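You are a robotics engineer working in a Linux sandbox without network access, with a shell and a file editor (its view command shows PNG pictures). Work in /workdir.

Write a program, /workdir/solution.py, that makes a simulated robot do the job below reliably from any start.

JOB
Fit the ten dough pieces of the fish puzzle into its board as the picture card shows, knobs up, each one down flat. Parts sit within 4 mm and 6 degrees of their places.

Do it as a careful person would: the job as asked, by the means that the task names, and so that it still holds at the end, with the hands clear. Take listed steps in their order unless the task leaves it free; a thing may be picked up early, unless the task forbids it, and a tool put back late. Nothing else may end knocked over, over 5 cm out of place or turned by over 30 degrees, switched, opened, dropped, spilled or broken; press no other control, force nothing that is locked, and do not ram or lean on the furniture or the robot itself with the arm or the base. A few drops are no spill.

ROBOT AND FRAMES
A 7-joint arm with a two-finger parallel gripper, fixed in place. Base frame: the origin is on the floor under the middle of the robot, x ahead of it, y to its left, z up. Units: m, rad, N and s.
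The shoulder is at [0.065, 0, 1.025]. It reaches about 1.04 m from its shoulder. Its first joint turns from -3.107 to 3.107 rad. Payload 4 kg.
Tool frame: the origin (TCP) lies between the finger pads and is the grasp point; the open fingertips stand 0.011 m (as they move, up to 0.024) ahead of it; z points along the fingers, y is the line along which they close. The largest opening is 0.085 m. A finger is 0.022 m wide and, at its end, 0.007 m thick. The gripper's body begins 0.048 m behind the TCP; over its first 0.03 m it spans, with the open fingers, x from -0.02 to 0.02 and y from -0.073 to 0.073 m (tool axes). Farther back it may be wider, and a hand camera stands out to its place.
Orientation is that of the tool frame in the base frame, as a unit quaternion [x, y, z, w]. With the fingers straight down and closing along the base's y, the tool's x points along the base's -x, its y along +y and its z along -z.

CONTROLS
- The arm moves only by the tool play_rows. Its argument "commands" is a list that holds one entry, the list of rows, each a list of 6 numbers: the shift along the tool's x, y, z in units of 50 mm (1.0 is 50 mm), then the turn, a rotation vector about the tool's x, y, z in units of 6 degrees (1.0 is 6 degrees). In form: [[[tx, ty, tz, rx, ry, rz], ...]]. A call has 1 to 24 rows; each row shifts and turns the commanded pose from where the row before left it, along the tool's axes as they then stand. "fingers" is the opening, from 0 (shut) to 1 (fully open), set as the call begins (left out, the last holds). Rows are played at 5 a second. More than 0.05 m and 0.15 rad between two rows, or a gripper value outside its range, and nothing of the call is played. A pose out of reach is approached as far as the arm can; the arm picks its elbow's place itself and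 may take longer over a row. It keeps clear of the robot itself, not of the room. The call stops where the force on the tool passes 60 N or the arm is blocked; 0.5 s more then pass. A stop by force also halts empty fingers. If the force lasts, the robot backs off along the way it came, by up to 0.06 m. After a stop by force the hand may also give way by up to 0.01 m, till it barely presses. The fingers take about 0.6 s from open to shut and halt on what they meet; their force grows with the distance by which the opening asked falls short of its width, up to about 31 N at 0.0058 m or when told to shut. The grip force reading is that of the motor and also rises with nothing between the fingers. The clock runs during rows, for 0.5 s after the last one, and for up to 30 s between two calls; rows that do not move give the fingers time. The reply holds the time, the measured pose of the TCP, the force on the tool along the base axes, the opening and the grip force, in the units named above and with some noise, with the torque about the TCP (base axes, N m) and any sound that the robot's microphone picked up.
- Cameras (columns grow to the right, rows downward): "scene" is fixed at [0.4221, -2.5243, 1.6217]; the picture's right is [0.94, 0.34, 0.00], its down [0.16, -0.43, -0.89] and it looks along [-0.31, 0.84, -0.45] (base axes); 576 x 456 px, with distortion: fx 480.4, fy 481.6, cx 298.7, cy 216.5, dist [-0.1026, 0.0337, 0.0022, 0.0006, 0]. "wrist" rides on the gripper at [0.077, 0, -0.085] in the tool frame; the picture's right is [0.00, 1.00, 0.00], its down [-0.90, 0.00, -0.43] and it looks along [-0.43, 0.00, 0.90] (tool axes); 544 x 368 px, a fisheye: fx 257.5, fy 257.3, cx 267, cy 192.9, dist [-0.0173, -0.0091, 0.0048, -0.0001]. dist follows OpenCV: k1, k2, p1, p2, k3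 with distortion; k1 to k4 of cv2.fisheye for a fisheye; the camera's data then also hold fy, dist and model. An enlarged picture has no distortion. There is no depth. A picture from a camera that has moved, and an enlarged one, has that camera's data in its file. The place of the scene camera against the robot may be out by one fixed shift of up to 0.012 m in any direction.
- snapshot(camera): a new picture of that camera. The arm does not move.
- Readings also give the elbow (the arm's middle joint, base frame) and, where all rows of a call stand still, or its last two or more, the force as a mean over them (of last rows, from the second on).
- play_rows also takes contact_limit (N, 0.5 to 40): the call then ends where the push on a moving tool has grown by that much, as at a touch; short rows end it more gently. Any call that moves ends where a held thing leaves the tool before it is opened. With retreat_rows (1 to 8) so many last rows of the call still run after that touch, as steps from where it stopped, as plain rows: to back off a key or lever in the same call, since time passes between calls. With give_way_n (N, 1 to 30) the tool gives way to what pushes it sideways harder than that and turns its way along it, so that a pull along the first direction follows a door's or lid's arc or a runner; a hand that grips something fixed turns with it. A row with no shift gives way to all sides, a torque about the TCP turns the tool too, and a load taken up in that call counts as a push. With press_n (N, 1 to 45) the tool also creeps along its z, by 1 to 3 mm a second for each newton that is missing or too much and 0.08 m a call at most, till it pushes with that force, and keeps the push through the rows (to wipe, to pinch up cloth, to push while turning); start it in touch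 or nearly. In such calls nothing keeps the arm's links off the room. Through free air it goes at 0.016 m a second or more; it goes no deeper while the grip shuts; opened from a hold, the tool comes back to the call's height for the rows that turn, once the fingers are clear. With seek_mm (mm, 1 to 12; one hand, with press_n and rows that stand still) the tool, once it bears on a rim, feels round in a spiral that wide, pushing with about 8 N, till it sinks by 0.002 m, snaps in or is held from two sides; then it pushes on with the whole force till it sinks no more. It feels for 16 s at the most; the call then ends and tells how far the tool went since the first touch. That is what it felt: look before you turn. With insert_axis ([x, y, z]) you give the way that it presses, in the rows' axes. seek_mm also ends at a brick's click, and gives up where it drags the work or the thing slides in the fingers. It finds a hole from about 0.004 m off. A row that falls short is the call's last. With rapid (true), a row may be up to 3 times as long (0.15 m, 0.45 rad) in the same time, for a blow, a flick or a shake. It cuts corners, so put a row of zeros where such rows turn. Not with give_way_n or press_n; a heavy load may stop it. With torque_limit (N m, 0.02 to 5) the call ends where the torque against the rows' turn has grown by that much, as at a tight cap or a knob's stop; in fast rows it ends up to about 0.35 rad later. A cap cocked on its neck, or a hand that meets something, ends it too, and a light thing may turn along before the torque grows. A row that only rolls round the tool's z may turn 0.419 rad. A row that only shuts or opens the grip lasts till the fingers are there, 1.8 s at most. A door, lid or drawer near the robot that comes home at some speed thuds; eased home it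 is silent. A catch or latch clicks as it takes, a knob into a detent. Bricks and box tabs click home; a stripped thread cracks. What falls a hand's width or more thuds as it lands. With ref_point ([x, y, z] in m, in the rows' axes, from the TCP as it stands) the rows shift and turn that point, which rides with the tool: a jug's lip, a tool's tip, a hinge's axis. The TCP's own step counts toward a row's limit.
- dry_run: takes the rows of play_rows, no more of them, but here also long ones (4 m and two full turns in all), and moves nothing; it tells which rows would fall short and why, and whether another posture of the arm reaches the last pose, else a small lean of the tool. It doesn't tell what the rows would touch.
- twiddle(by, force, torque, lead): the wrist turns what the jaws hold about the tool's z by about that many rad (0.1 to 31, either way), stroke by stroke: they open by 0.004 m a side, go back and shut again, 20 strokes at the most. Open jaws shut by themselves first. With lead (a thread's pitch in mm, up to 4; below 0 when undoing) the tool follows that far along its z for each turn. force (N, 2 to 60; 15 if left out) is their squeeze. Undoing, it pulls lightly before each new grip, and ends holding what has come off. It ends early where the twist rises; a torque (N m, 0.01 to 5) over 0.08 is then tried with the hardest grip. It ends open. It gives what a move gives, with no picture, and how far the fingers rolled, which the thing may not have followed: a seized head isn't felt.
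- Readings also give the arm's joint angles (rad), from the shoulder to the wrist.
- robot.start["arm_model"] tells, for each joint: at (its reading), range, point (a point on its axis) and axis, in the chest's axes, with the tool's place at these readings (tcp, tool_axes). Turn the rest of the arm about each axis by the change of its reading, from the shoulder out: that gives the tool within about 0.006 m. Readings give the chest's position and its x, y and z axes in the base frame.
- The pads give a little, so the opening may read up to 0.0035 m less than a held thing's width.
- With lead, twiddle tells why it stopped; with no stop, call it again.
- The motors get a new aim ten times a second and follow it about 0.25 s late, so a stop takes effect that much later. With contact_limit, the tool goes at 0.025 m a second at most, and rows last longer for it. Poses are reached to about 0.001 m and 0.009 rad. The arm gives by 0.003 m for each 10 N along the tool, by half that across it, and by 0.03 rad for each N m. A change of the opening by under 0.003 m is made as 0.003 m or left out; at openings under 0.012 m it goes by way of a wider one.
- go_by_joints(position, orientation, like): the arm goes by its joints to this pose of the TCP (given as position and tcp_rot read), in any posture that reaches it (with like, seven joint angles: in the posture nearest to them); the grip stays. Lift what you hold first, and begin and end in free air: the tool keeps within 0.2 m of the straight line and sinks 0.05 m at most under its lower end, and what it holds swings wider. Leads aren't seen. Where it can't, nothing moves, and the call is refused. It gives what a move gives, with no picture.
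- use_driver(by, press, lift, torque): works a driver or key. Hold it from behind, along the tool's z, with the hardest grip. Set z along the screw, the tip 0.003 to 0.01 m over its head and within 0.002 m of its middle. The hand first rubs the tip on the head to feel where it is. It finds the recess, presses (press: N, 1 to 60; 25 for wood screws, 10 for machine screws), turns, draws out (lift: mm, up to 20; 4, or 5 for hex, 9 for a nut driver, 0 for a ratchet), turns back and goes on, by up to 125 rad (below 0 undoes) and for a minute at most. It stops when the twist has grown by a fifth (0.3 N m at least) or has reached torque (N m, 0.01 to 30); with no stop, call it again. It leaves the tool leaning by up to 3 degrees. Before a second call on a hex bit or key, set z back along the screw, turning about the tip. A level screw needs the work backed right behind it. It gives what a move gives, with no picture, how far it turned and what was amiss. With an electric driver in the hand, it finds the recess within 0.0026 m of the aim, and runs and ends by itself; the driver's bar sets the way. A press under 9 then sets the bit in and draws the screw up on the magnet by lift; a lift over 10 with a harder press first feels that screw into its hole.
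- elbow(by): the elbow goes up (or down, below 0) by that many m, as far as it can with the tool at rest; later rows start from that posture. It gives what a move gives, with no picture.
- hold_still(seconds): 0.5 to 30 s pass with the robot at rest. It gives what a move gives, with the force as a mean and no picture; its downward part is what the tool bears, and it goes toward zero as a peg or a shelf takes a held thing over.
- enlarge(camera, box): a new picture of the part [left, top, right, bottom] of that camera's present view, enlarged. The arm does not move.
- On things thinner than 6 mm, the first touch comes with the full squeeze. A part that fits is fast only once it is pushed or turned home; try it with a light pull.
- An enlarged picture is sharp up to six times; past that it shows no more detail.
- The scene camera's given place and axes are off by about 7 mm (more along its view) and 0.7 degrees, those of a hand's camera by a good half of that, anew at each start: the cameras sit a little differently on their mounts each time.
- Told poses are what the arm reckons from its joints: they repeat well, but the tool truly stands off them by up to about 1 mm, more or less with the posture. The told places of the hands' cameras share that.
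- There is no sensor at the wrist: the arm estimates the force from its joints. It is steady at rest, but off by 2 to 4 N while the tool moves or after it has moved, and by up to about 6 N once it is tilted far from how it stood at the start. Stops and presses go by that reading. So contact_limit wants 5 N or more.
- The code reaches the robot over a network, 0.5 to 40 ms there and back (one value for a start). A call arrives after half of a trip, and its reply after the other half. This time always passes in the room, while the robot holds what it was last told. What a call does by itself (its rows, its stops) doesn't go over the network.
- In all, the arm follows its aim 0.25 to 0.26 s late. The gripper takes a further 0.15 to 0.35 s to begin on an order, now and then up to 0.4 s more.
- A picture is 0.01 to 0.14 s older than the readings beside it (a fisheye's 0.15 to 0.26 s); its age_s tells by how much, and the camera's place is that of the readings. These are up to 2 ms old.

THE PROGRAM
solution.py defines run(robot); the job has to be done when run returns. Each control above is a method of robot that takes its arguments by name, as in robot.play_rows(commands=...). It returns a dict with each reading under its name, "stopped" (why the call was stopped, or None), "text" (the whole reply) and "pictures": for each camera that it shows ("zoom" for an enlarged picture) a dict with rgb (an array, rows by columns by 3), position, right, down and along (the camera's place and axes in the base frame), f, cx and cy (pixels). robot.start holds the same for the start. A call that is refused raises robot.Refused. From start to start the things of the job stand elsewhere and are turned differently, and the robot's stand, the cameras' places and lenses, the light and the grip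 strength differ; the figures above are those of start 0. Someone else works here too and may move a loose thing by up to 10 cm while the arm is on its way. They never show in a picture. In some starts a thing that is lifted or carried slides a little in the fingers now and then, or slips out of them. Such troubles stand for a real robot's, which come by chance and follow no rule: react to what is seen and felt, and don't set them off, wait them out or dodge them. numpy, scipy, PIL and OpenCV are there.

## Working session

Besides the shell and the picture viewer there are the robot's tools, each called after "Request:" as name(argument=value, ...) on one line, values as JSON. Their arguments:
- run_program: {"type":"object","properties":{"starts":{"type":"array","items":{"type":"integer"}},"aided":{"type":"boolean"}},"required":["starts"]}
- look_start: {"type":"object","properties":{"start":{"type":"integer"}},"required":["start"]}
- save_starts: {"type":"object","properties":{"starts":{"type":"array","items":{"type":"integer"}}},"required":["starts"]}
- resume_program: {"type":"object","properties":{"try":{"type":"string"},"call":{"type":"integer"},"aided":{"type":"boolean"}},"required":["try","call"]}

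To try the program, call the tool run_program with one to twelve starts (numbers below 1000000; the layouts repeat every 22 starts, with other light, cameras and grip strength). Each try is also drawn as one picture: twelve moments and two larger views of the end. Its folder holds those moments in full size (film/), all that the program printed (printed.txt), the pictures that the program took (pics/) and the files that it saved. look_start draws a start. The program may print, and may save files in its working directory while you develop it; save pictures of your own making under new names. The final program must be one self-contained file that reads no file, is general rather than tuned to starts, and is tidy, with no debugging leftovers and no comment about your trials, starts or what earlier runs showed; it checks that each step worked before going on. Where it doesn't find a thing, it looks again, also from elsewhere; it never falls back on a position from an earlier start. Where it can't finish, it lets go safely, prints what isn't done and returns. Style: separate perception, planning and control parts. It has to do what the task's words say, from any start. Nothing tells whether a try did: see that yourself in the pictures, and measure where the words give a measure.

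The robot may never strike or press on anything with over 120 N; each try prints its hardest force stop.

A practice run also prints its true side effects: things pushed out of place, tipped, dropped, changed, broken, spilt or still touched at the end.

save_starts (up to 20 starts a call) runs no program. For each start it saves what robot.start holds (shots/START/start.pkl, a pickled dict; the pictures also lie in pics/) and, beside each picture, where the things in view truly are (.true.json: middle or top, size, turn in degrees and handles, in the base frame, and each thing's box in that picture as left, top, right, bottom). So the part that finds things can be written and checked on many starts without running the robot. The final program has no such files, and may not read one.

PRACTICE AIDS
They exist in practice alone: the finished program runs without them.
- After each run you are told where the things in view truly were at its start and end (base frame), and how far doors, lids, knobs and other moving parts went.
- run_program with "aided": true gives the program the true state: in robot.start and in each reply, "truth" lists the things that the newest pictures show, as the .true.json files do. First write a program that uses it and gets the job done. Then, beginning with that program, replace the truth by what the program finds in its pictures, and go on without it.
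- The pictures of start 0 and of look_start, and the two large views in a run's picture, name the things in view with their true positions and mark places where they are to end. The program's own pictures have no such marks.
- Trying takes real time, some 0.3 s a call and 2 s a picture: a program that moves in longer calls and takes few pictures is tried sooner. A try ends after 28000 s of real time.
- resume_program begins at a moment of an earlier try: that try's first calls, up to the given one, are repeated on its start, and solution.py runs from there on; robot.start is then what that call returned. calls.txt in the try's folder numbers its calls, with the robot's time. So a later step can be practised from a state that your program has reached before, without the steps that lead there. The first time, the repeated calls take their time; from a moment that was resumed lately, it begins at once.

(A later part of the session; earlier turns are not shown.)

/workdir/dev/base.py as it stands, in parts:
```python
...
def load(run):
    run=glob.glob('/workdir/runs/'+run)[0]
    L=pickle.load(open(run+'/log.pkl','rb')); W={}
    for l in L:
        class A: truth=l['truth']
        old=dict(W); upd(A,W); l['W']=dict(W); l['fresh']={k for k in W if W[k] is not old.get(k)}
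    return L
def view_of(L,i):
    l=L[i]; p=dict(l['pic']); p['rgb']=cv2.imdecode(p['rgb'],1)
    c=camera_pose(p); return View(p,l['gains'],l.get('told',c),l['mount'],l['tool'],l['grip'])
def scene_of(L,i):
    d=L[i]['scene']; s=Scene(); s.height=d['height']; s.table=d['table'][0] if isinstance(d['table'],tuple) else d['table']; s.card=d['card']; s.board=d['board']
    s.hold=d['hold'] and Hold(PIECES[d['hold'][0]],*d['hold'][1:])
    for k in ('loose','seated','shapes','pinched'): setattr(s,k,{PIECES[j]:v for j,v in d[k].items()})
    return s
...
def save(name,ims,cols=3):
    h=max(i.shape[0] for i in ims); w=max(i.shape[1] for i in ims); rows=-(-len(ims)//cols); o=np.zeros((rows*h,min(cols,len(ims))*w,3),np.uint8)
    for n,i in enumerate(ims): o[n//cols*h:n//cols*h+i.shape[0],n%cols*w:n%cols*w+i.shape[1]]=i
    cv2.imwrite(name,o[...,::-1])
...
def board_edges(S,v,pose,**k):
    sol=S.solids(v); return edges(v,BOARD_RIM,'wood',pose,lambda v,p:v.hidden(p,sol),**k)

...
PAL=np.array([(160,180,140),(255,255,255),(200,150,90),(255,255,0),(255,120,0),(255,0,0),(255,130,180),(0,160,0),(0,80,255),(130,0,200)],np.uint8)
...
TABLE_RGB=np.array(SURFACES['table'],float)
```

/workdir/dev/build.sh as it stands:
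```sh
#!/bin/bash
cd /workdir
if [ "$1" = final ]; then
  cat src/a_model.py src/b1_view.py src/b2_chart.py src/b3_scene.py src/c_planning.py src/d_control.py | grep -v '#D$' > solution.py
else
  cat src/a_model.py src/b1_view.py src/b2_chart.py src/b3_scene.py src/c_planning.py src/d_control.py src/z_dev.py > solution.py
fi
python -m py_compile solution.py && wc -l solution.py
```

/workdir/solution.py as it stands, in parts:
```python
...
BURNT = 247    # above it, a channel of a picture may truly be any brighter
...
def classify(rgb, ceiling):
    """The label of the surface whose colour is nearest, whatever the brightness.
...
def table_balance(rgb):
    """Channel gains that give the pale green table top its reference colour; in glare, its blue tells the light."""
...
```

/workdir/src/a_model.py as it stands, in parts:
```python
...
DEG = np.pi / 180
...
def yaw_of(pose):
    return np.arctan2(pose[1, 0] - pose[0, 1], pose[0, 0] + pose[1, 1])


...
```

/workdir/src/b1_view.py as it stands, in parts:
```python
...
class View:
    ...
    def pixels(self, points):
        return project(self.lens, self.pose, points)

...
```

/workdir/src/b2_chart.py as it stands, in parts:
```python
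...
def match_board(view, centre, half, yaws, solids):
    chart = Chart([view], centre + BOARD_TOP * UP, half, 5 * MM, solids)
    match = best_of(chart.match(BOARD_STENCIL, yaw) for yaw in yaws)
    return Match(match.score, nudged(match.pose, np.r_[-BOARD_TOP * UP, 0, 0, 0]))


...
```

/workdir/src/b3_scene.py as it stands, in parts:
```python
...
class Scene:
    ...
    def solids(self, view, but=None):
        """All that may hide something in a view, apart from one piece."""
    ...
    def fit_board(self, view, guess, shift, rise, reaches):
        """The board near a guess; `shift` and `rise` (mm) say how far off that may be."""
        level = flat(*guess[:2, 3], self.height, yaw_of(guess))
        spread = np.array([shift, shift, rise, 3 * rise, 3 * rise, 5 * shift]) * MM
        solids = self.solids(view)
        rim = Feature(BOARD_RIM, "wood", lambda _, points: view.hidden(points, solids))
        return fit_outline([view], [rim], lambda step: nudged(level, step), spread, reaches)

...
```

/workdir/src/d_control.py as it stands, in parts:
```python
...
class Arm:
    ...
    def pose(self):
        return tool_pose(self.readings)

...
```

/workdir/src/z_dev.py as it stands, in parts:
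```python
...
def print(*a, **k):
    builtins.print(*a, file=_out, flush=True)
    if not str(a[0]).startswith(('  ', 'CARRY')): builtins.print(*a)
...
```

Request:
run_program(starts=[78,79,80,81,82,83,84,85,86,87,88,89])

```text
start 78: the program ran to its end; ended at 547 s after 514 calls; force stops 0; side effects: none; picture: runs/082_start78/film.png
truly, at the start (base frame, m): puzzle board middle [0.627, 0.391, 0.738], turned -44.0 degrees; puzzle piece middle [0.865, 0.272, 0.747], turned -149.0 degrees; puzzle piece middle [0.444, 0.261, 0.747], turned 114.0 degrees; puzzle piece middle [0.676, 0.067, 0.747], turned 102.0 degrees; puzzle piece middle [0.446, 0.607, 0.747], turned 106.0 degrees; puzzle piece middle [0.542, 0.208, 0.747], turned -107.0 degrees; puzzle piece middle [0.321, 0.541, 0.747], turned 40.0 degrees; puzzle piece middle [0.759, 0.224, 0.747], turned -174.0 degrees; puzzle piece middle [0.417, 0.487, 0.747], turned -102.0 degrees; puzzle piece middle [0.836, 0.143, 0.747], turned 67.0 degrees; puzzle piece middle [0.217, 0.514, 0.747], turned 94.0 degrees
truly, at the end (base frame, m): puzzle board middle [0.627, 0.391, 0.738], turned -44.0 degrees; puzzle piece middle [0.561, 0.458, 0.755], turned -45.0 degrees; puzzle piece middle [0.618, 0.444, 0.755], turned -44.0 degrees; puzzle piece middle [0.579, 0.404, 0.755], turned -44.0 degrees; puzzle piece middle [0.651, 0.406, 0.755], turned -44.0 degrees; puzzle piece middle [0.614, 0.369, 0.755], turned -44.0 degrees; puzzle piece middle [0.664, 0.358, 0.755], turned -44.0 degrees; puzzle piece middle [0.716, 0.341, 0.755], turned -44.0 degrees; puzzle piece middle [0.676, 0.303, 0.755], turned -44.0 degrees; puzzle piece middle [0.686, 0.434, 0.755], turned -44.0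 degrees; puzzle piece middle [0.585, 0.337, 0.755], turned -44.0 degrees; picture card middle [0.812, 0.584, 0.858], turned -31.0 degrees
truly, parts that move: mini oven door turns from 0 (shut) to 88 (open) degrees: -0 at the start, -0 to -0 on the way, -0 at the end; top drawer slides from 0 (shut) to 475 (open) mm: 0 at the start, 0 to 0 on the way, 0 at the end
All ten pieces are down flat in their places.

start 79: the program ran to its end; ended at 820 s after 744 calls; force stops 0; side effects: none; picture: runs/082_start79/film.png
truly, at the start (base frame, m): puzzle board middle [0.589, 0.47, 0.738], turned -43.0 degrees; puzzle piece middle [0.38, 0.405, 0.747], turned 163.0 degrees; puzzle piece middle [0.666, 0.132, 0.747], turned -113.0 degrees; puzzle piece middle [0.456, 0.729, 0.747], turned 34.0 degrees; puzzle piece middle [0.501, 0.223, 0.747], turned 132.0 degrees; puzzle piece middle [0.375, 0.627, 0.747], turned 48.0 degrees; puzzle piece middle [0.691, 0.28, 0.747], turned 115.0 degrees; puzzle piece middle [0.266, 0.473, 0.747], turned -94.0 degrees; puzzle piece middle [0.756, 0.208, 0.747], turned -29.0 degrees; puzzle piece middle [0.338, 0.536, 0.747], turned -178.0 degrees
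truly, at the end (base frame, m): puzzle board middle [0.589, 0.47, 0.738], turned -43.0 degrees; puzzle piece middle [0.522, 0.534, 0.755], turned -43.0 degrees; puzzle piece middle [0.578, 0.52, 0.755], turned -43.0 degrees; puzzle piece middle [0.54, 0.48, 0.755], turned -42.0 degrees; puzzle piece middle [0.614, 0.486, 0.755], turned -43.0 degrees; puzzle piece middle [0.578, 0.447, 0.755], turned -43.0 degrees; puzzle piece middle [0.628, 0.436, 0.755], turned -44.0 degrees; puzzle piece middle [0.681, 0.422, 0.755], turned -43.0 degrees; puzzle piece middle [0.641, 0.384, 0.755], turned -43.0 degrees; puzzle piece middle [0.649, 0.513, 0.755], turned -44.0 degrees; puzzle piece middle [0.549, 0.415, 0.755], turned -43.0 degrees; picture card middle [0.846, 0.594, 0.858], turned -46.0 degrees
The blue top fin: a move was cut short (stopped in row 9: the held thing left the tool; the commanded pose is now the measured one).
While recovering, a move was cut short (stopped in row 1: the held thing left the tool; the commanded pose is now the measured one).
The green rear: a move was cut short (stopped in row 5: the held thing left the tool; the commanded pose is now the measured one).
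The green rear: it has slid in the fingers.
The pink lower middle: a move was cut short (stopped in row 5: the held thing left the tool; the commanded pose is now the measured one).
The purple upper tail: it is not where it was.
The yellow head: it has slid in the fingers.
All ten pieces are down flat in their places.

start 80: the program ran to its end; ended at 486 s after 474 calls; force stops 0; side effects: none; picture: runs/082_start80/film.png
truly, at the start (base frame, m): puzzle board middle [0.426, 0.437, 0.738], turned -44.0 degrees; puzzle piece middle [0.613, 0.317, 0.747], turned -58.0 degrees; puzzle piece middle [0.186, 0.349, 0.747], turned -162.0 degrees; puzzle piece middle [0.419, 0.145, 0.747], turned -110.0 degrees; puzzle piece middle [0.317, 0.67, 0.747], turned -71.0 degrees; puzzle piece middle [0.314, 0.27, 0.747], turned 62.0 degrees; puzzle piece middle [0.143, 0.492, 0.747], turned -107.0 degrees; puzzle piece middle [0.645, 0.196, 0.747], turned -91.0 degrees; puzzle piece middle [0.06, 0.436, 0.747], turned 87.0 degrees; puzzle piece middle [0.543, 0.133, 0.747], turned 125.0 degrees; puzzle piece middle [0.158, 0.649, 0.747], turned 32.0 degrees
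truly, at the end (base frame, m): puzzle board middle [0.426, 0.437, 0.738], turned -44.0 degrees; puzzle piece middle [0.36, 0.503, 0.755], turned -44.0 degrees; puzzle piece middle [0.415, 0.488, 0.755], turned -44.0 degrees; puzzle piece middle [0.378, 0.449, 0.755], turned -44.0 degrees; puzzle piece middle [0.45, 0.452, 0.755], turned -44.0 degrees; puzzle piece middle [0.414, 0.413, 0.755], turned -43.0 degrees; puzzle piece middle [0.463, 0.403, 0.755], turned -44.0 degrees; puzzle piece middle [0.515, 0.387, 0.755], turned -44.0 degrees; puzzle piece middle [0.475, 0.349, 0.755], turned -45.0 degrees; puzzle piece middle [0.486, 0.478, 0.755], turned -44.0 degrees; puzzle piece middle [0.384, 0.382, 0.755], turned -44.0 degrees; picture card middle [0.647, 0.556, 0.858], turned -43.0 degrees
All ten pieces are down flat in their places.

start 81: the program ran to its end; ended at 490 s after 483 calls; force stops 0; side effects: none; picture: runs/082_start81/film.png
truly, at the start (base frame, m): puzzle board middle [0.547, 0.476, 0.738], turned -48.0 degrees; puzzle piece middle [0.752, 0.319, 0.747], turned -126.0 degrees; puzzle piece middle [0.358, 0.381, 0.747], turned 99.0 degrees; puzzle piece middle [0.467, 0.242, 0.747], turned 141.0 degrees; puzzle piece middle [0.336, 0.612, 0.747], turned 92.0 degrees; puzzle piece middle [0.618, 0.217, 0.747], turned -18.0 degrees; puzzle piece middle [0.148, 0.459, 0.747], turned 40.0 degrees; puzzle piece middle [0.737, 0.187, 0.747], turned -15.0 degrees; puzzle piece middle [0.257, 0.532, 0.747], turned 23.0 degrees; puzzle piece middle [0.611, 0.081, 0.747], turned 17.0 degrees; puzzle piece middle [0.185, 0.656, 0.747], turned -78.0 degrees
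truly, at the end (base frame, m): puzzle board middle [0.547, 0.476, 0.738], turned -48.0 degrees; puzzle piece middle [0.486, 0.547, 0.755], turned -49.0 degrees; puzzle piece middle [0.541, 0.528, 0.755], turned -48.0 degrees; puzzle piece middle [0.5, 0.491, 0.755], turned -48.0 degrees; puzzle piece middle [0.573, 0.49, 0.755], turned -48.0 degrees; puzzle piece middle [0.533, 0.455, 0.755], turned -47.0 degrees; puzzle piece middle [0.582, 0.44, 0.755], turned -48.0 degrees; puzzle piece middle [0.632, 0.419, 0.755], turned -48.0 degrees; puzzle piece middle [0.59, 0.385, 0.755], turned -47.0 degrees; puzzle piece middle [0.61, 0.514, 0.755], turned -49.0 degrees; puzzle piece middle [0.502, 0.425, 0.755], turned -48.0 degrees; picture card middle [0.668, 0.69, 0.858], turned -46.0 degrees
truly, parts that move: mini oven door turns from 0 (shut) to 88 (open) degrees: -0 at the start, -0 to -0 on the way, -0 at the end; top drawer slides from 0 (shut) to 475 (open) mm: 0 at the start, 0 to 0 on the way, 0 at the end
The pink lower middle: it is not where it was.
All ten pieces are down flat in their places.

start 82: the program ran to its end; ended at 531 s after 503 calls; force stops 0; side effects: none; picture: runs/082_start82/film.png
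truly, at the start (base frame, m): puzzle board middle [0.477, 0.336, 0.738], turned -45.0 degrees; puzzle piece middle [0.658, 0.16, 0.747], turned 162.0 degrees; puzzle piece middle [0.314, 0.149, 0.747], turned 138.0 degrees; puzzle piece middle [0.562, 0.081, 0.747], turned -21.0 degrees; puzzle piece middle [0.292, 0.258, 0.747], turned 93.0 degrees; puzzle piece middle [0.441, 0.099, 0.747], turned 69.0 degrees; puzzle piece middle [0.272, 0.493, 0.747], turned -102.0 degrees; puzzle piece middle [0.738, 0.305, 0.747], turned -90.0 degrees; puzzle piece middle [0.192, 0.327, 0.747], turned 31.0 degrees; puzzle piece middle [0.542, -0.022, 0.747], turned -60.0 degrees; puzzle piece middle [0.105, 0.428, 0.747], turned -54.0 degrees
truly, at the end (base frame, m): puzzle board middle [0.477, 0.336, 0.738], turned -45.0 degrees; puzzle piece middle [0.412, 0.402, 0.755], turned -44.0 degrees; puzzle piece middle [0.468, 0.387, 0.755], turned -45.0 degrees; puzzle piece middle [0.429, 0.348, 0.755], turned -45.0 degrees; puzzle piece middle [0.503, 0.351, 0.755], turned -45.0 degrees; puzzle piece middle [0.463, 0.312, 0.755], turned -43.0 degrees; puzzle piece middle [0.514, 0.302, 0.755], turned -46.0 degrees; puzzle piece middle [0.566, 0.285, 0.755], turned -45.0 degrees; puzzle piece middle [0.526, 0.25, 0.755], turned -45.0 degrees; puzzle piece middle [0.538, 0.377, 0.755], turned -45.0 degrees; puzzle piece middle [0.434, 0.282, 0.755], turned -45.0 degrees; picture card middle [0.618, 0.568, 0.858], turned -47.0 degrees
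The orange lower tail: it is not where it was.
All ten pieces are down flat in their places.

start 83: the program ran to its end; ended at 501 s after 479 calls; force stops 0; side effects: none; picture: runs/082_start83/film.png
truly, at the start (base frame, m): puzzle board middle [0.476, 0.441, 0.738], turned -40.0 degrees; puzzle piece middle [0.232, 0.418, 0.747], turned -146.0 degrees; puzzle piece middle [0.537, 0.093, 0.747], turned 141.0 degrees; puzzle piece middle [0.241, 0.756, 0.747], turned 156.0 degrees; puzzle piece middle [0.302, 0.276, 0.747], turned 90.0 degrees; puzzle piece middle [0.328, 0.629, 0.747], turned 102.0 degrees; puzzle piece middle [0.414, 0.237, 0.747], turned 144.0 degrees; puzzle piece middle [0.095, 0.543, 0.747], turned 125.0 degrees; puzzle piece middle [0.478, 0.183, 0.747], turned -73.0 degrees; puzzle piece middle [0.232, 0.531, 0.747], turned -60.0 degrees
truly, at the end (base frame, m): puzzle board middle [0.476, 0.441, 0.738], turned -40.0 degrees; puzzle piece middle [0.405, 0.501, 0.755], turned -39.0 degrees; puzzle piece middle [0.463, 0.491, 0.755], turned -39.0 degrees; puzzle piece middle [0.427, 0.448, 0.755], turned -40.0 degrees; puzzle piece middle [0.499, 0.457, 0.755], turned -41.0 degrees; puzzle piece middle [0.466, 0.416, 0.755], turned -39.0 degrees; puzzle piece middle [0.516, 0.41, 0.755], turned -40.0 degrees; puzzle piece middle [0.57, 0.397, 0.755], turned -41.0 degrees; puzzle piece middle [0.533, 0.357, 0.755], turned -39.0 degrees; puzzle piece middle [0.533, 0.486, 0.755], turned -39.0 degrees; puzzle piece middle [0.438, 0.383, 0.755], turned -40.0 degrees; picture card middle [0.653, 0.637, 0.858], turned -39.0 degrees
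All ten pieces are down flat in their places.

start 84: the program ran to its end; ended at 1175 s after 1244 calls; force stops 0; side effects: none; picture: runs/082_start84/film.png
truly, at the start (base frame, m): puzzle board middle [0.519, 0.375, 0.738], turned -44.0 degrees; puzzle piece middle [0.694, 0.233, 0.747], turned -13.0 degrees; puzzle piece middle [0.286, 0.304, 0.747], turned 31.0 degrees; puzzle piece middle [0.78, 0.167, 0.747], turned 45.0 degrees; puzzle piece middle [0.397, 0.66, 0.747], turned -61.0 degrees; puzzle piece middle [0.439, 0.198, 0.747], turned -30.0 degrees; puzzle piece middle [0.328, 0.515, 0.747], turned -15.0 degrees; puzzle piece middle [0.615, 0.02, 0.747], turned -167.0 degrees; puzzle piece middle [0.256, 0.411, 0.747], turned -16.0 degrees; puzzle piece middle [0.527, 0.109, 0.747], turned 149.0 degrees; puzzle piece middle [0.173, 0.492, 0.747], turned -76.0 degrees
truly, at the end (base frame, m): puzzle board middle [0.519, 0.375, 0.738], turned -44.0 degrees; puzzle piece middle [0.452, 0.441, 0.755], turned -44.0 degrees; puzzle piece middle [0.509, 0.426, 0.755], turned -44.0 degrees; puzzle piece middle [0.469, 0.387, 0.755], turned -44.0 degrees; puzzle piece middle [0.545, 0.391, 0.755], turned -44.0 degrees; puzzle piece middle [0.297, 0.445, 0.747], turned -40.0 degrees; puzzle piece middle [0.557, 0.341, 0.755], turned -44.0 degrees; puzzle piece middle [0.608, 0.324, 0.755], turned -44.0 degrees; puzzle piece middle [0.568, 0.287, 0.755], turned -44.0 degrees; puzzle piece middle [0.58, 0.417, 0.755], turned -44.0 degrees; puzzle piece middle [0.476, 0.32, 0.755], turned -43.0 degrees; picture card middle [0.771, 0.507, 0.858], turned -51.0 degrees
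truly, parts that move: mini oven door turns from 0 (shut) to 88 (open) degrees: -0 at the start, -0 to -0 on the way, -0 at the end; top drawer slides from 0 (shut) to 475 (open) mm: 0 at the start, 0 to 0 on the way, 0 at the end
The purple upper tail: it is not seen in the fingers.
The pink lower middle: it has slid in the fingers.
The pink lower middle: it has slid in the fingers.
The pink lower middle: it has slid in the fingers.
The pink lower middle: it has slid in the fingers.
The pink lower middle: it has slid in the fingers.
The pink lower middle: it catches on an edge.
The pink lower middle: it has slid in the fingers.
The pink lower middle: it has slid in the fingers.
The pink lower middle: it has slid in the fingers.
The pink lower middle: it has slid in the fingers.
Not in place: pink lower middle.

start 85: the program ran to its end; ended at 190 s after 171 calls; force stops 0; side effects: none; picture: runs/082_start85/film.png
truly, at the start (base frame, m): puzzle board middle [0.552, 0.39, 0.738], turned -44.0 degrees; puzzle piece middle [0.645, 0.128, 0.747], turned 54.0 degrees; puzzle piece middle [0.341, 0.289, 0.747], turned 145.0 degrees; puzzle piece middle [0.473, 0.134, 0.747], turned -97.0 degrees; puzzle piece middle [0.326, 0.697, 0.747], turned 162.0 degrees; puzzle piece middle [0.403, 0.2, 0.747], turned -66.0 degrees; puzzle piece middle [0.291, 0.495, 0.747], turned -59.0 degrees; puzzle piece middle [0.757, 0.192, 0.747], turned -150.0 degrees; puzzle piece middle [0.244, 0.375, 0.747], turned -141.0 degrees; puzzle piece middle [0.596, 0.036, 0.747], turned -173.0 degrees; puzzle piece middle [0.272, 0.597, 0.747], turned 162.0 degrees; picture card middle [0.693, 0.608, 0.858], turned -43.0 degrees
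truly, at the end (base frame, m): puzzle board middle [0.552, 0.39, 0.738], turned -44.0 degrees; puzzle piece middle [0.645, 0.128, 0.747], turned 54.0 degrees; puzzle piece middle [0.341, 0.289, 0.747], turned 145.0 degrees; puzzle piece middle [0.473, 0.134, 0.747], turned -97.0 degrees; puzzle piece middle [0.326, 0.697, 0.747], turned 162.0 degrees; puzzle piece middle [0.403, 0.2, 0.747], turned -66.0 degrees; puzzle piece middle [0.291, 0.495, 0.747], turned -59.0 degrees; puzzle piece middle [0.757, 0.192, 0.747], turned -150.0 degrees; puzzle piece middle [0.244, 0.375, 0.747], turned -141.0 degrees; puzzle piece middle [0.596, 0.036, 0.747], turned -173.0 degrees; puzzle piece middle [0.272, 0.597, 0.747], turned 162.0 degrees; picture card middle [0.693, 0.608, 0.858], turned -43.0 degrees
Setback: the board was not found.
Setback: the board was not found.
Setback: the board was not found.
Setback: the board was not found.
Not in place: yellow head, red upper front, blue lower front, orange upper middle, pink lower middle, green rear, purple upper tail, orange lower tail, blue top fin, red belly fin.

start 86: the program ran to its end; ended at 489 s after 467 calls; force stops 0; side effects: none; picture: runs/082_start86/film.png
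truly, at the start (base frame, m): puzzle board middle [0.555, 0.39, 0.738], turned -46.0 degrees; puzzle piece middle [0.875, 0.312, 0.747], turned -165.0 degrees; puzzle piece middle [0.45, 0.58, 0.747], turned -9.0 degrees; puzzle piece middle [0.772, 0.11, 0.747], turned -38.0 degrees; puzzle piece middle [0.311, 0.613, 0.747], turned 166.0 degrees; puzzle piece middle [0.399, 0.306, 0.747], turned -47.0 degrees; puzzle piece middle [0.297, 0.456, 0.747], turned 142.0 degrees; puzzle piece middle [0.714, 0.223, 0.747], turned 61.0 degrees; puzzle piece middle [0.502, 0.184, 0.747], turned 152.0 degrees; puzzle piece middle [0.653, 0.069, 0.747], turned 76.0 degrees
truly, at the end (base frame, m): puzzle board middle [0.555, 0.39, 0.738], turned -46.0 degrees; puzzle piece middle [0.491, 0.458, 0.755], turned -47.0 degrees; puzzle piece middle [0.547, 0.441, 0.755], turned -47.0 degrees; puzzle piece middle [0.508, 0.404, 0.755], turned -46.0 degrees; puzzle piece middle [0.58, 0.404, 0.755], turned -46.0 degrees; puzzle piece middle [0.542, 0.367, 0.755], turned -46.0 degrees; puzzle piece middle [0.591, 0.356, 0.755], turned -47.0 degrees; puzzle piece middle [0.643, 0.337, 0.755], turned -47.0 degrees; puzzle piece middle [0.602, 0.301, 0.755], turned -46.0 degrees; puzzle piece middle [0.617, 0.43, 0.755], turned -46.0 degrees; puzzle piece middle [0.511, 0.338, 0.755], turned -46.0 degrees; picture card middle [0.75, 0.575, 0.858], turned -39.0 degrees
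All ten pieces are down flat in their places.

start 87: the program ran to its end; ended at 484 s after 463 calls; force stops 0; side effects: none; picture: runs/082_start87/film.png
truly, at the start (base frame, m): puzzle board middle [0.494, 0.369, 0.738], turned -36.0 degrees; puzzle piece middle [0.662, 0.177, 0.747], turned 160.0 degrees; puzzle piece middle [0.302, 0.231, 0.747], turned 64.0 degrees; puzzle piece middle [0.492, 0.018, 0.747], turned -141.0 degrees; puzzle piece middle [0.209, 0.462, 0.747], turned 50.0 degrees; puzzle piece middle [0.416, 0.104, 0.747], turned 43.0 degrees; puzzle piece middle [0.325, 0.535, 0.747], turned 94.0 degrees; puzzle piece middle [0.597, 0.081, 0.747], turned 6.0 degrees; puzzle piece middle [0.212, 0.294, 0.747], turned -127.0 degrees; puzzle piece middle [0.655, 0.012, 0.747], turned -115.0 degrees; puzzle piece middle [0.116, 0.348, 0.747], turned 3.0 degrees
truly, at the end (base frame, m): puzzle board middle [0.494, 0.369, 0.738], turned -36.0 degrees; puzzle piece middle [0.419, 0.425, 0.755], turned -36.0 degrees; puzzle piece middle [0.477, 0.419, 0.755], turned -37.0 degrees; puzzle piece middle [0.446, 0.373, 0.755], turned -36.0 degrees; puzzle piece middle [0.516, 0.388, 0.755], turned -36.0 degrees; puzzle piece middle [0.486, 0.344, 0.755], turned -35.0 degrees; puzzle piece middle [0.536, 0.342, 0.755], turned -35.0 degrees; puzzle piece middle [0.589, 0.332, 0.755], turned -36.0 degrees; puzzle piece middle [0.556, 0.289, 0.755], turned -36.0 degrees; puzzle piece middle [0.548, 0.419, 0.755], turned -36.0 degrees; puzzle piece middle [0.46, 0.309, 0.755], turned -35.0 degrees; picture card middle [0.687, 0.546, 0.858], turned -42.0 degrees
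truly, parts that move: mini oven door turns from 0 (shut) to 88 (open) degrees: -0 at the start, -0 to -0 on the way, -0 at the end; top drawer slides from 0 (shut) to 475 (open) mm: 0 at the start, 0 to 0 on the way, 0 at the end
All ten pieces are down flat in their places.

start 88: the program ran to its end; ended at 571 s after 561 calls; force stops 0; side effects: none; picture: runs/082_start88/film.png
truly, at the start (base frame, m): puzzle board middle [0.47, 0.436, 0.738], turned -43.0 degrees; puzzle piece middle [0.701, 0.204, 0.747], turned -49.0 degrees; puzzle piece middle [0.408, 0.248, 0.747], turned -160.0 degrees; puzzle piece middle [0.459, 0.137, 0.747], turned 34.0 degrees; puzzle piece middle [0.308, 0.74, 0.747], turned 21.0 degrees; puzzle piece middle [0.532, 0.074, 0.747], turned -75.0 degrees; puzzle piece middle [0.222, 0.676, 0.747], turned 166.0 degrees; puzzle piece middle [0.56, 0.203, 0.747], turned 51.0 degrees; puzzle piece middle [0.212, 0.435, 0.747], turned 80.0 degrees; puzzle piece middle [0.629, 0.29, 0.747], turned -131.0 degrees; puzzle piece middle [0.089, 0.548, 0.747], turned 162.0 degrees
truly, at the end (base frame, m): puzzle board middle [0.47, 0.436, 0.738], turned -43.0 degrees; puzzle piece middle [0.402, 0.499, 0.755], turned -42.0 degrees; puzzle piece middle [0.459, 0.487, 0.755], turned -42.0 degrees; puzzle piece middle [0.423, 0.446, 0.755], turned -43.0 degrees; puzzle piece middle [0.494, 0.452, 0.755], turned -43.0 degrees; puzzle piece middle [0.459, 0.412, 0.755], turned -42.0 degrees; puzzle piece middle [0.509, 0.403, 0.755], turned -43.0 degrees; puzzle piece middle [0.56, 0.388, 0.755], turned -42.0 degrees; puzzle piece middle [0.522, 0.348, 0.755], turned -43.0 degrees; puzzle piece middle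 [0.529, 0.479, 0.755], turned -44.0 degrees; puzzle piece middle [0.429, 0.38, 0.755], turned -43.0 degrees; picture card middle [0.612, 0.7, 0.858], turned -44.0 degrees
truly, parts that move: mini oven door turns from 0 (shut) to 88 (open) degrees: -0 at the start, -0 to -0 on the way, -0 at the end; top drawer slides from 0 (shut) to 475 (open) mm: 0 at the start, 0 to 0 on the way, 0 at the end; second drawer slides from 0 (shut) to 475 (open) mm: 0 at the start, 0 to 0 on the way, 0 at the end
The pink lower middle: it has slid in the fingers.
The green rear: it has slid in the fingers.
All ten pieces are down flat in their places.

start 89: the program ran to its end; ended at 530 s after 512 calls; force stops 0; side effects: none; picture: runs/082_start89/film.png
truly, at the start (base frame, m): puzzle board middle [0.439, 0.487, 0.738], turned -40.0 degrees; puzzle piece middle [0.577, 0.261, 0.747], turned 6.0 degrees; puzzle piece middle [0.248, 0.331, 0.747], turned 46.0 degrees; puzzle piece middle [0.665, 0.349, 0.747], turned 70.0 degrees; puzzle piece middle [0.43, 0.788, 0.747], turned 71.0 degrees; puzzle piece middle [0.353, 0.295, 0.747], turned 100.0 degrees; puzzle piece middle [0.184, 0.41, 0.747], turned -125.0 degrees; puzzle piece middle [0.467, 0.114, 0.747], turned -101.0 degrees; puzzle piece middle [0.155, 0.551, 0.747], turned -84.0 degrees; puzzle piece middle [0.614, 0.137, 0.747], turned -8.0 degrees; puzzle piece middle [0.105, 0.485, 0.747], turned -139.0 degrees
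truly, at the end (base frame, m): puzzle board middle [0.439, 0.487, 0.738], turned -40.0 degrees; puzzle piece middle [0.367, 0.548, 0.755], turned -40.0 degrees; puzzle piece middle [0.424, 0.537, 0.755], turned -39.0 degrees; puzzle piece middle [0.389, 0.495, 0.755], turned -40.0 degrees; puzzle piece middle [0.462, 0.504, 0.755], turned -40.0 degrees; puzzle piece middle [0.428, 0.464, 0.755], turned -39.0 degrees; puzzle piece middle [0.478, 0.456, 0.755], turned -40.0 degrees; puzzle piece middle [0.531, 0.443, 0.755], turned -40.0 degrees; puzzle piece middle [0.494, 0.403, 0.755], turned -41.0 degrees; puzzle piece middle [0.495, 0.533, 0.755], turned -41.0 degrees; puzzle piece middle [0.401, 0.43, 0.755], turned -39.0 degrees; picture card middle [0.628, 0.641, 0.858], turned -43.0 degrees
truly, parts that move: mini oven door turns from 0 (shut) to 88 (open) degrees: -0 at the start, -0 to -0 on the way, -0 at the end
The red upper front: a move was cut short (stopped in row 5: the held thing left the tool; the commanded pose is now the measured one).
All ten pieces are down flat in their places.
```

```bash
cd /workdir; cp solution.py dev/final_082.py; cat > /tmp/a.py <<'E'
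exec(open('/workdir/dev/base.py').read())
from PIL import Image
fs=sorted(glob.glob('runs/082_start85/pics/*wrist.png'))[1:5]; print(fs)
ims=[]
for n,f in enumerate(fs):
    r=np.array(Image.open(f).convert('RGB')); g0=table_balance(r); print((TABLE_RGB/g0).round(),(r.max(2)>250).mean())
    if n<2: g=g0
    ims+=[r,PAL[classify(cv2.blur(r*np.float32(g),(3,3)),BURNT*g)]]
save('/tmp/v.png',[cv2.resize(i,None,fx=.8,fy=.8,interpolation=cv2.INTER_AREA) for i in ims],2)
E
python /tmp/a.py; dev/build.sh
```

```text
['runs/082_start85/pics/001_wrist.png', 'runs/082_start85/pics/010_wrist.png', 'runs/082_start85/pics/015_wrist.png', 'runs/082_start85/pics/020_wrist.png']
[263. 277. 219.] 0.33942415281329924
[269. 280. 219.] 0.4970977861253197
[263. 274. 216.] 0.4190826806265985
[264. 275. 215.] 0.40625
2039 solution.py
```

View /tmp/v.png

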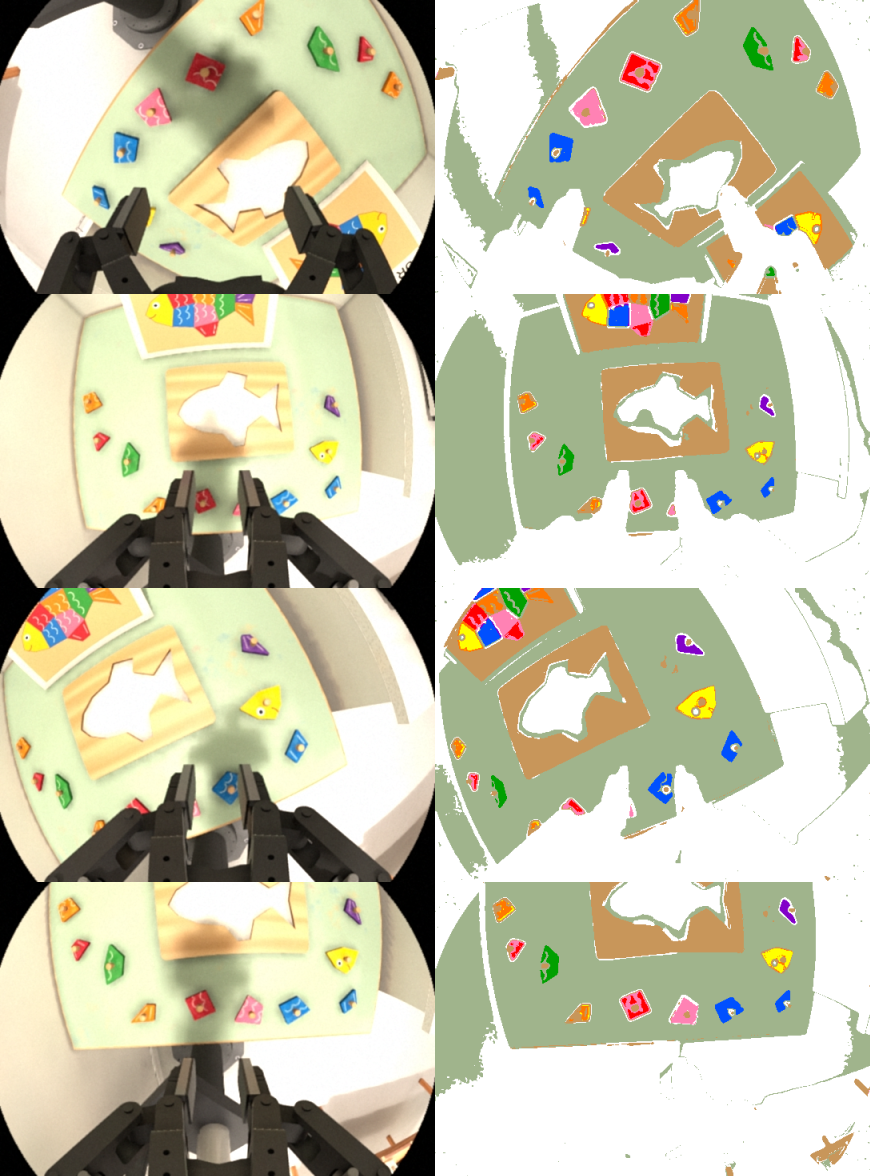

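Request:
run_program(starts=[84,85])

```text
start 84: the program ran to its end; ended at 504 s after 499 calls; force stops 0; side effects: none; picture: runs/083_start84/film.png
truly, at the start (base frame, m): puzzle board middle [0.519, 0.375, 0.738], turned -44.0 degrees; puzzle piece middle [0.694, 0.233, 0.747], turned -13.0 degrees; puzzle piece middle [0.286, 0.304, 0.747], turned 31.0 degrees; puzzle piece middle [0.78, 0.167, 0.747], turned 45.0 degrees; puzzle piece middle [0.397, 0.66, 0.747], turned -61.0 degrees; puzzle piece middle [0.439, 0.198, 0.747], turned -30.0 degrees; puzzle piece middle [0.328, 0.515, 0.747], turned -15.0 degrees; puzzle piece middle [0.615, 0.02, 0.747], turned -167.0 degrees; puzzle piece middle [0.256, 0.411, 0.747], turned -16.0 degrees; puzzle piece middle [0.527, 0.109, 0.747], turned 149.0 degrees; puzzle piece middle [0.173, 0.492, 0.747], turned -76.0 degrees
truly, at the end (base frame, m): puzzle board middle [0.519, 0.375, 0.738], turned -44.0 degrees; puzzle piece middle [0.452, 0.441, 0.755], turned -43.0 degrees; puzzle piece middle [0.509, 0.426, 0.755], turned -44.0 degrees; puzzle piece middle [0.471, 0.386, 0.755], turned -44.0 degrees; puzzle piece middle [0.544, 0.39, 0.755], turned -45.0 degrees; puzzle piece middle [0.506, 0.352, 0.755], turned -44.0 degrees; puzzle piece middle [0.555, 0.341, 0.755], turned -44.0 degrees; puzzle piece middle [0.607, 0.325, 0.755], turned -44.0 degrees; puzzle piece middle [0.568, 0.287, 0.755], turned -44.0 degrees; puzzle piece middle [0.58, 0.417, 0.755], turned -44.0 degrees; puzzle piece middle [0.476, 0.32, 0.755], turned -44.0 degrees; picture card middle [0.771, 0.507, 0.858], turned -51.0 degrees
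truly, parts that move: top drawer slides from 0 (shut) to 475 (open) mm: 0 at the start, 0 to 0 on the way, 0 at the end; mini oven door turns from 0 (shut) to 88 (open) degrees: -0 at the start, -0 to -0 on the way, -0 at the end
The orange lower tail: it is not where it was.
The blue top fin: a move was cut short (stopped in row 5: the held thing left the tool; the commanded pose is now the measured one).
All ten pieces are down flat in their places.
calls 499 pics 103 real 226 attempts [1, 1, 1, 1, 1, 1, 1, 2, 2, 1]
worst offset [2.08 1.19]

start 85: the program ran to its end; ended at 189 s after 171 calls; force stops 0; side effects: none; picture: runs/083_start85/film.png
truly, at the start (base frame, m): puzzle board middle [0.552, 0.39, 0.738], turned -44.0 degrees; puzzle piece middle [0.645, 0.128, 0.747], turned 54.0 degrees; puzzle piece middle [0.341, 0.289, 0.747], turned 145.0 degrees; puzzle piece middle [0.473, 0.134, 0.747], turned -97.0 degrees; puzzle piece middle [0.326, 0.697, 0.747], turned 162.0 degrees; puzzle piece middle [0.403, 0.2, 0.747], turned -66.0 degrees; puzzle piece middle [0.291, 0.495, 0.747], turned -59.0 degrees; puzzle piece middle [0.757, 0.192, 0.747], turned -150.0 degrees; puzzle piece middle [0.244, 0.375, 0.747], turned -141.0 degrees; puzzle piece middle [0.596, 0.036, 0.747], turned -173.0 degrees; puzzle piece middle [0.272, 0.597, 0.747], turned 162.0 degrees; picture card middle [0.693, 0.608, 0.858], turned -43.0 degrees
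truly, at the end (base frame, m): puzzle board middle [0.552, 0.39, 0.738], turned -44.0 degrees; puzzle piece middle [0.645, 0.128, 0.747], turned 54.0 degrees; puzzle piece middle [0.341, 0.289, 0.747], turned 145.0 degrees; puzzle piece middle [0.473, 0.134, 0.747], turned -97.0 degrees; puzzle piece middle [0.326, 0.697, 0.747], turned 162.0 degrees; puzzle piece middle [0.403, 0.2, 0.747], turned -66.0 degrees; puzzle piece middle [0.291, 0.495, 0.747], turned -59.0 degrees; puzzle piece middle [0.757, 0.192, 0.747], turned -150.0 degrees; puzzle piece middle [0.244, 0.375, 0.747], turned -141.0 degrees; puzzle piece middle [0.596, 0.036, 0.747], turned -173.0 degrees; puzzle piece middle [0.272, 0.597, 0.747], turned 162.0 degrees; picture card middle [0.693, 0.608, 0.858], turned -43.0 degrees
Setback: the board was not found.
Setback: the board was not found.
Setback: the board was not found.
Setback: the board was not found.
Not in place: yellow head, red upper front, blue lower front, orange upper middle, pink lower middle, green rear, purple upper tail, orange lower tail, blue top fin, red belly fin.
calls 171 pics 29 real 75 attempts [0, 0, 0, 0, 0, 0, 0, 0, 0, 0]
```

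```bash
cd /workdir; grep "find board" runs/083_start85/out.txt | head -8 | tr '\n' ';'; cat > /tmp/a.py <<'E'
exec(open('/workdir/dev/base.py').read())
L=load('083_start85'); ims=[]
for i in (1,2):
    L[i]['gains']=L[2]['gains']; v=view_of(L,i); S=scene_of(L,i+1); print(S.table[:2,3],yaw_of(S.table)/DEG,None if S.card is None else S.card[:2,3])
    centre=np.r_[S.table[:2,3],.73]
    m=match_board(v,centre,.5,np.arange(0,360,5)*DEG,S.solids(v)); S.board=m.pose
    fit=S.fit_board(v,m.pose,12,2,(16,10,5,3,2)); print(m.score,m.pose[:2,3],yaw_of(m.pose)/DEG,fit.support,fit.length,fit.params*K)
    im=board_edges(S,v,fit.pose,reach=2,k=3,im=cv2.resize(v.lens['rgb'],None,fx=3,fy=3)); c=np.int32(v.pixels(m.pose[:3,3])*3)
    ims.append(im[max(c[1]-260,0):c[1]+260,max(c[0]-320,0):c[0]+320])
save('/tmp/v.png',ims,2)
E
python /tmp/a.py
```

```text
   find board 0.4 0.28 119;   find board 0.23 0.33 51;   find board 0.18 0.0 0;   find board 0.25 0.09 24;   find board 0.19 0.0 0;   find board 0.18 0.0 0;   find board 0.43 0.15 89;   find board 0.39 0.24 103;[0.55 0.43] -45.00000000000002 [0.47 0.29]
0.3962318 [0.7  0.66] -45.00000000000002 0.2786885245901639 119 [ 4.2  -4.76 -0.26 -0.   -0.01  2.85]
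[0.55 0.43] -45.00000000000002 [0.47 0.29]
0.23061742 [0.71 0.68] -30.00000000000003 0.33116883116883117 51 [-0.13 -3.25  0.07 -0.   -0.02  1.89]
```

View /tmp/v.png

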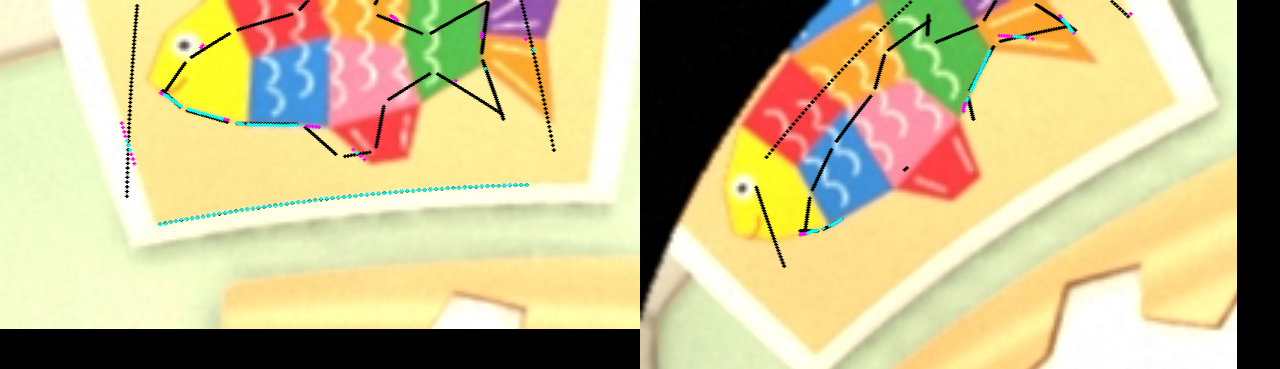

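```bash
cd /workdir; ls; wc -l src/*.py; cat dev/build.sh; cat dev/brief.sh
```

```text
__pycache__
dev
pics
runs
shots
solution.py
src
start0
   267 src/a_model.py
   317 src/b1_view.py
   151 src/b2_chart.py
   306 src/b3_scene.py
   404 src/c_planning.py
   560 src/d_control.py
    34 src/z_dev.py
  2039 total
#!/bin/bash
cd /workdir
if [ "$1" = final ]; then
  cat src/a_model.py src/b1_view.py src/b2_chart.py src/b3_scene.py src/c_planning.py src/d_control.py | grep -v '#D$' > solution.py
else
  cat src/a_model.py src/b1_view.py src/b2_chart.py src/b3_scene.py src/c_planning.py src/d_control.py src/z_dev.py > solution.py
fi
python -m py_compile solution.py && wc -l solution.py
#!/bin/bash
# brief log of a run: carries, grips, setbacks
grep -v -E "^ +(pic|travel|board|neighbour|settle|cal |accept|held|loose|pinched|align|half down|floor)" runs/$1/out.txt | sed -e 's/the arm stopped: stopped in //; s/; the commanded pose is now the measured one//' | awk '{ if ($1=="pinch"||$1=="steady") printf " |%s", substr($0,3); else if ($1=="confirm") printf " |c %s %s", $(NF-1), $NF; else printf "\n%s", $0 }' | uniq -c | cut -c7-190 | head -${2:-60}
```

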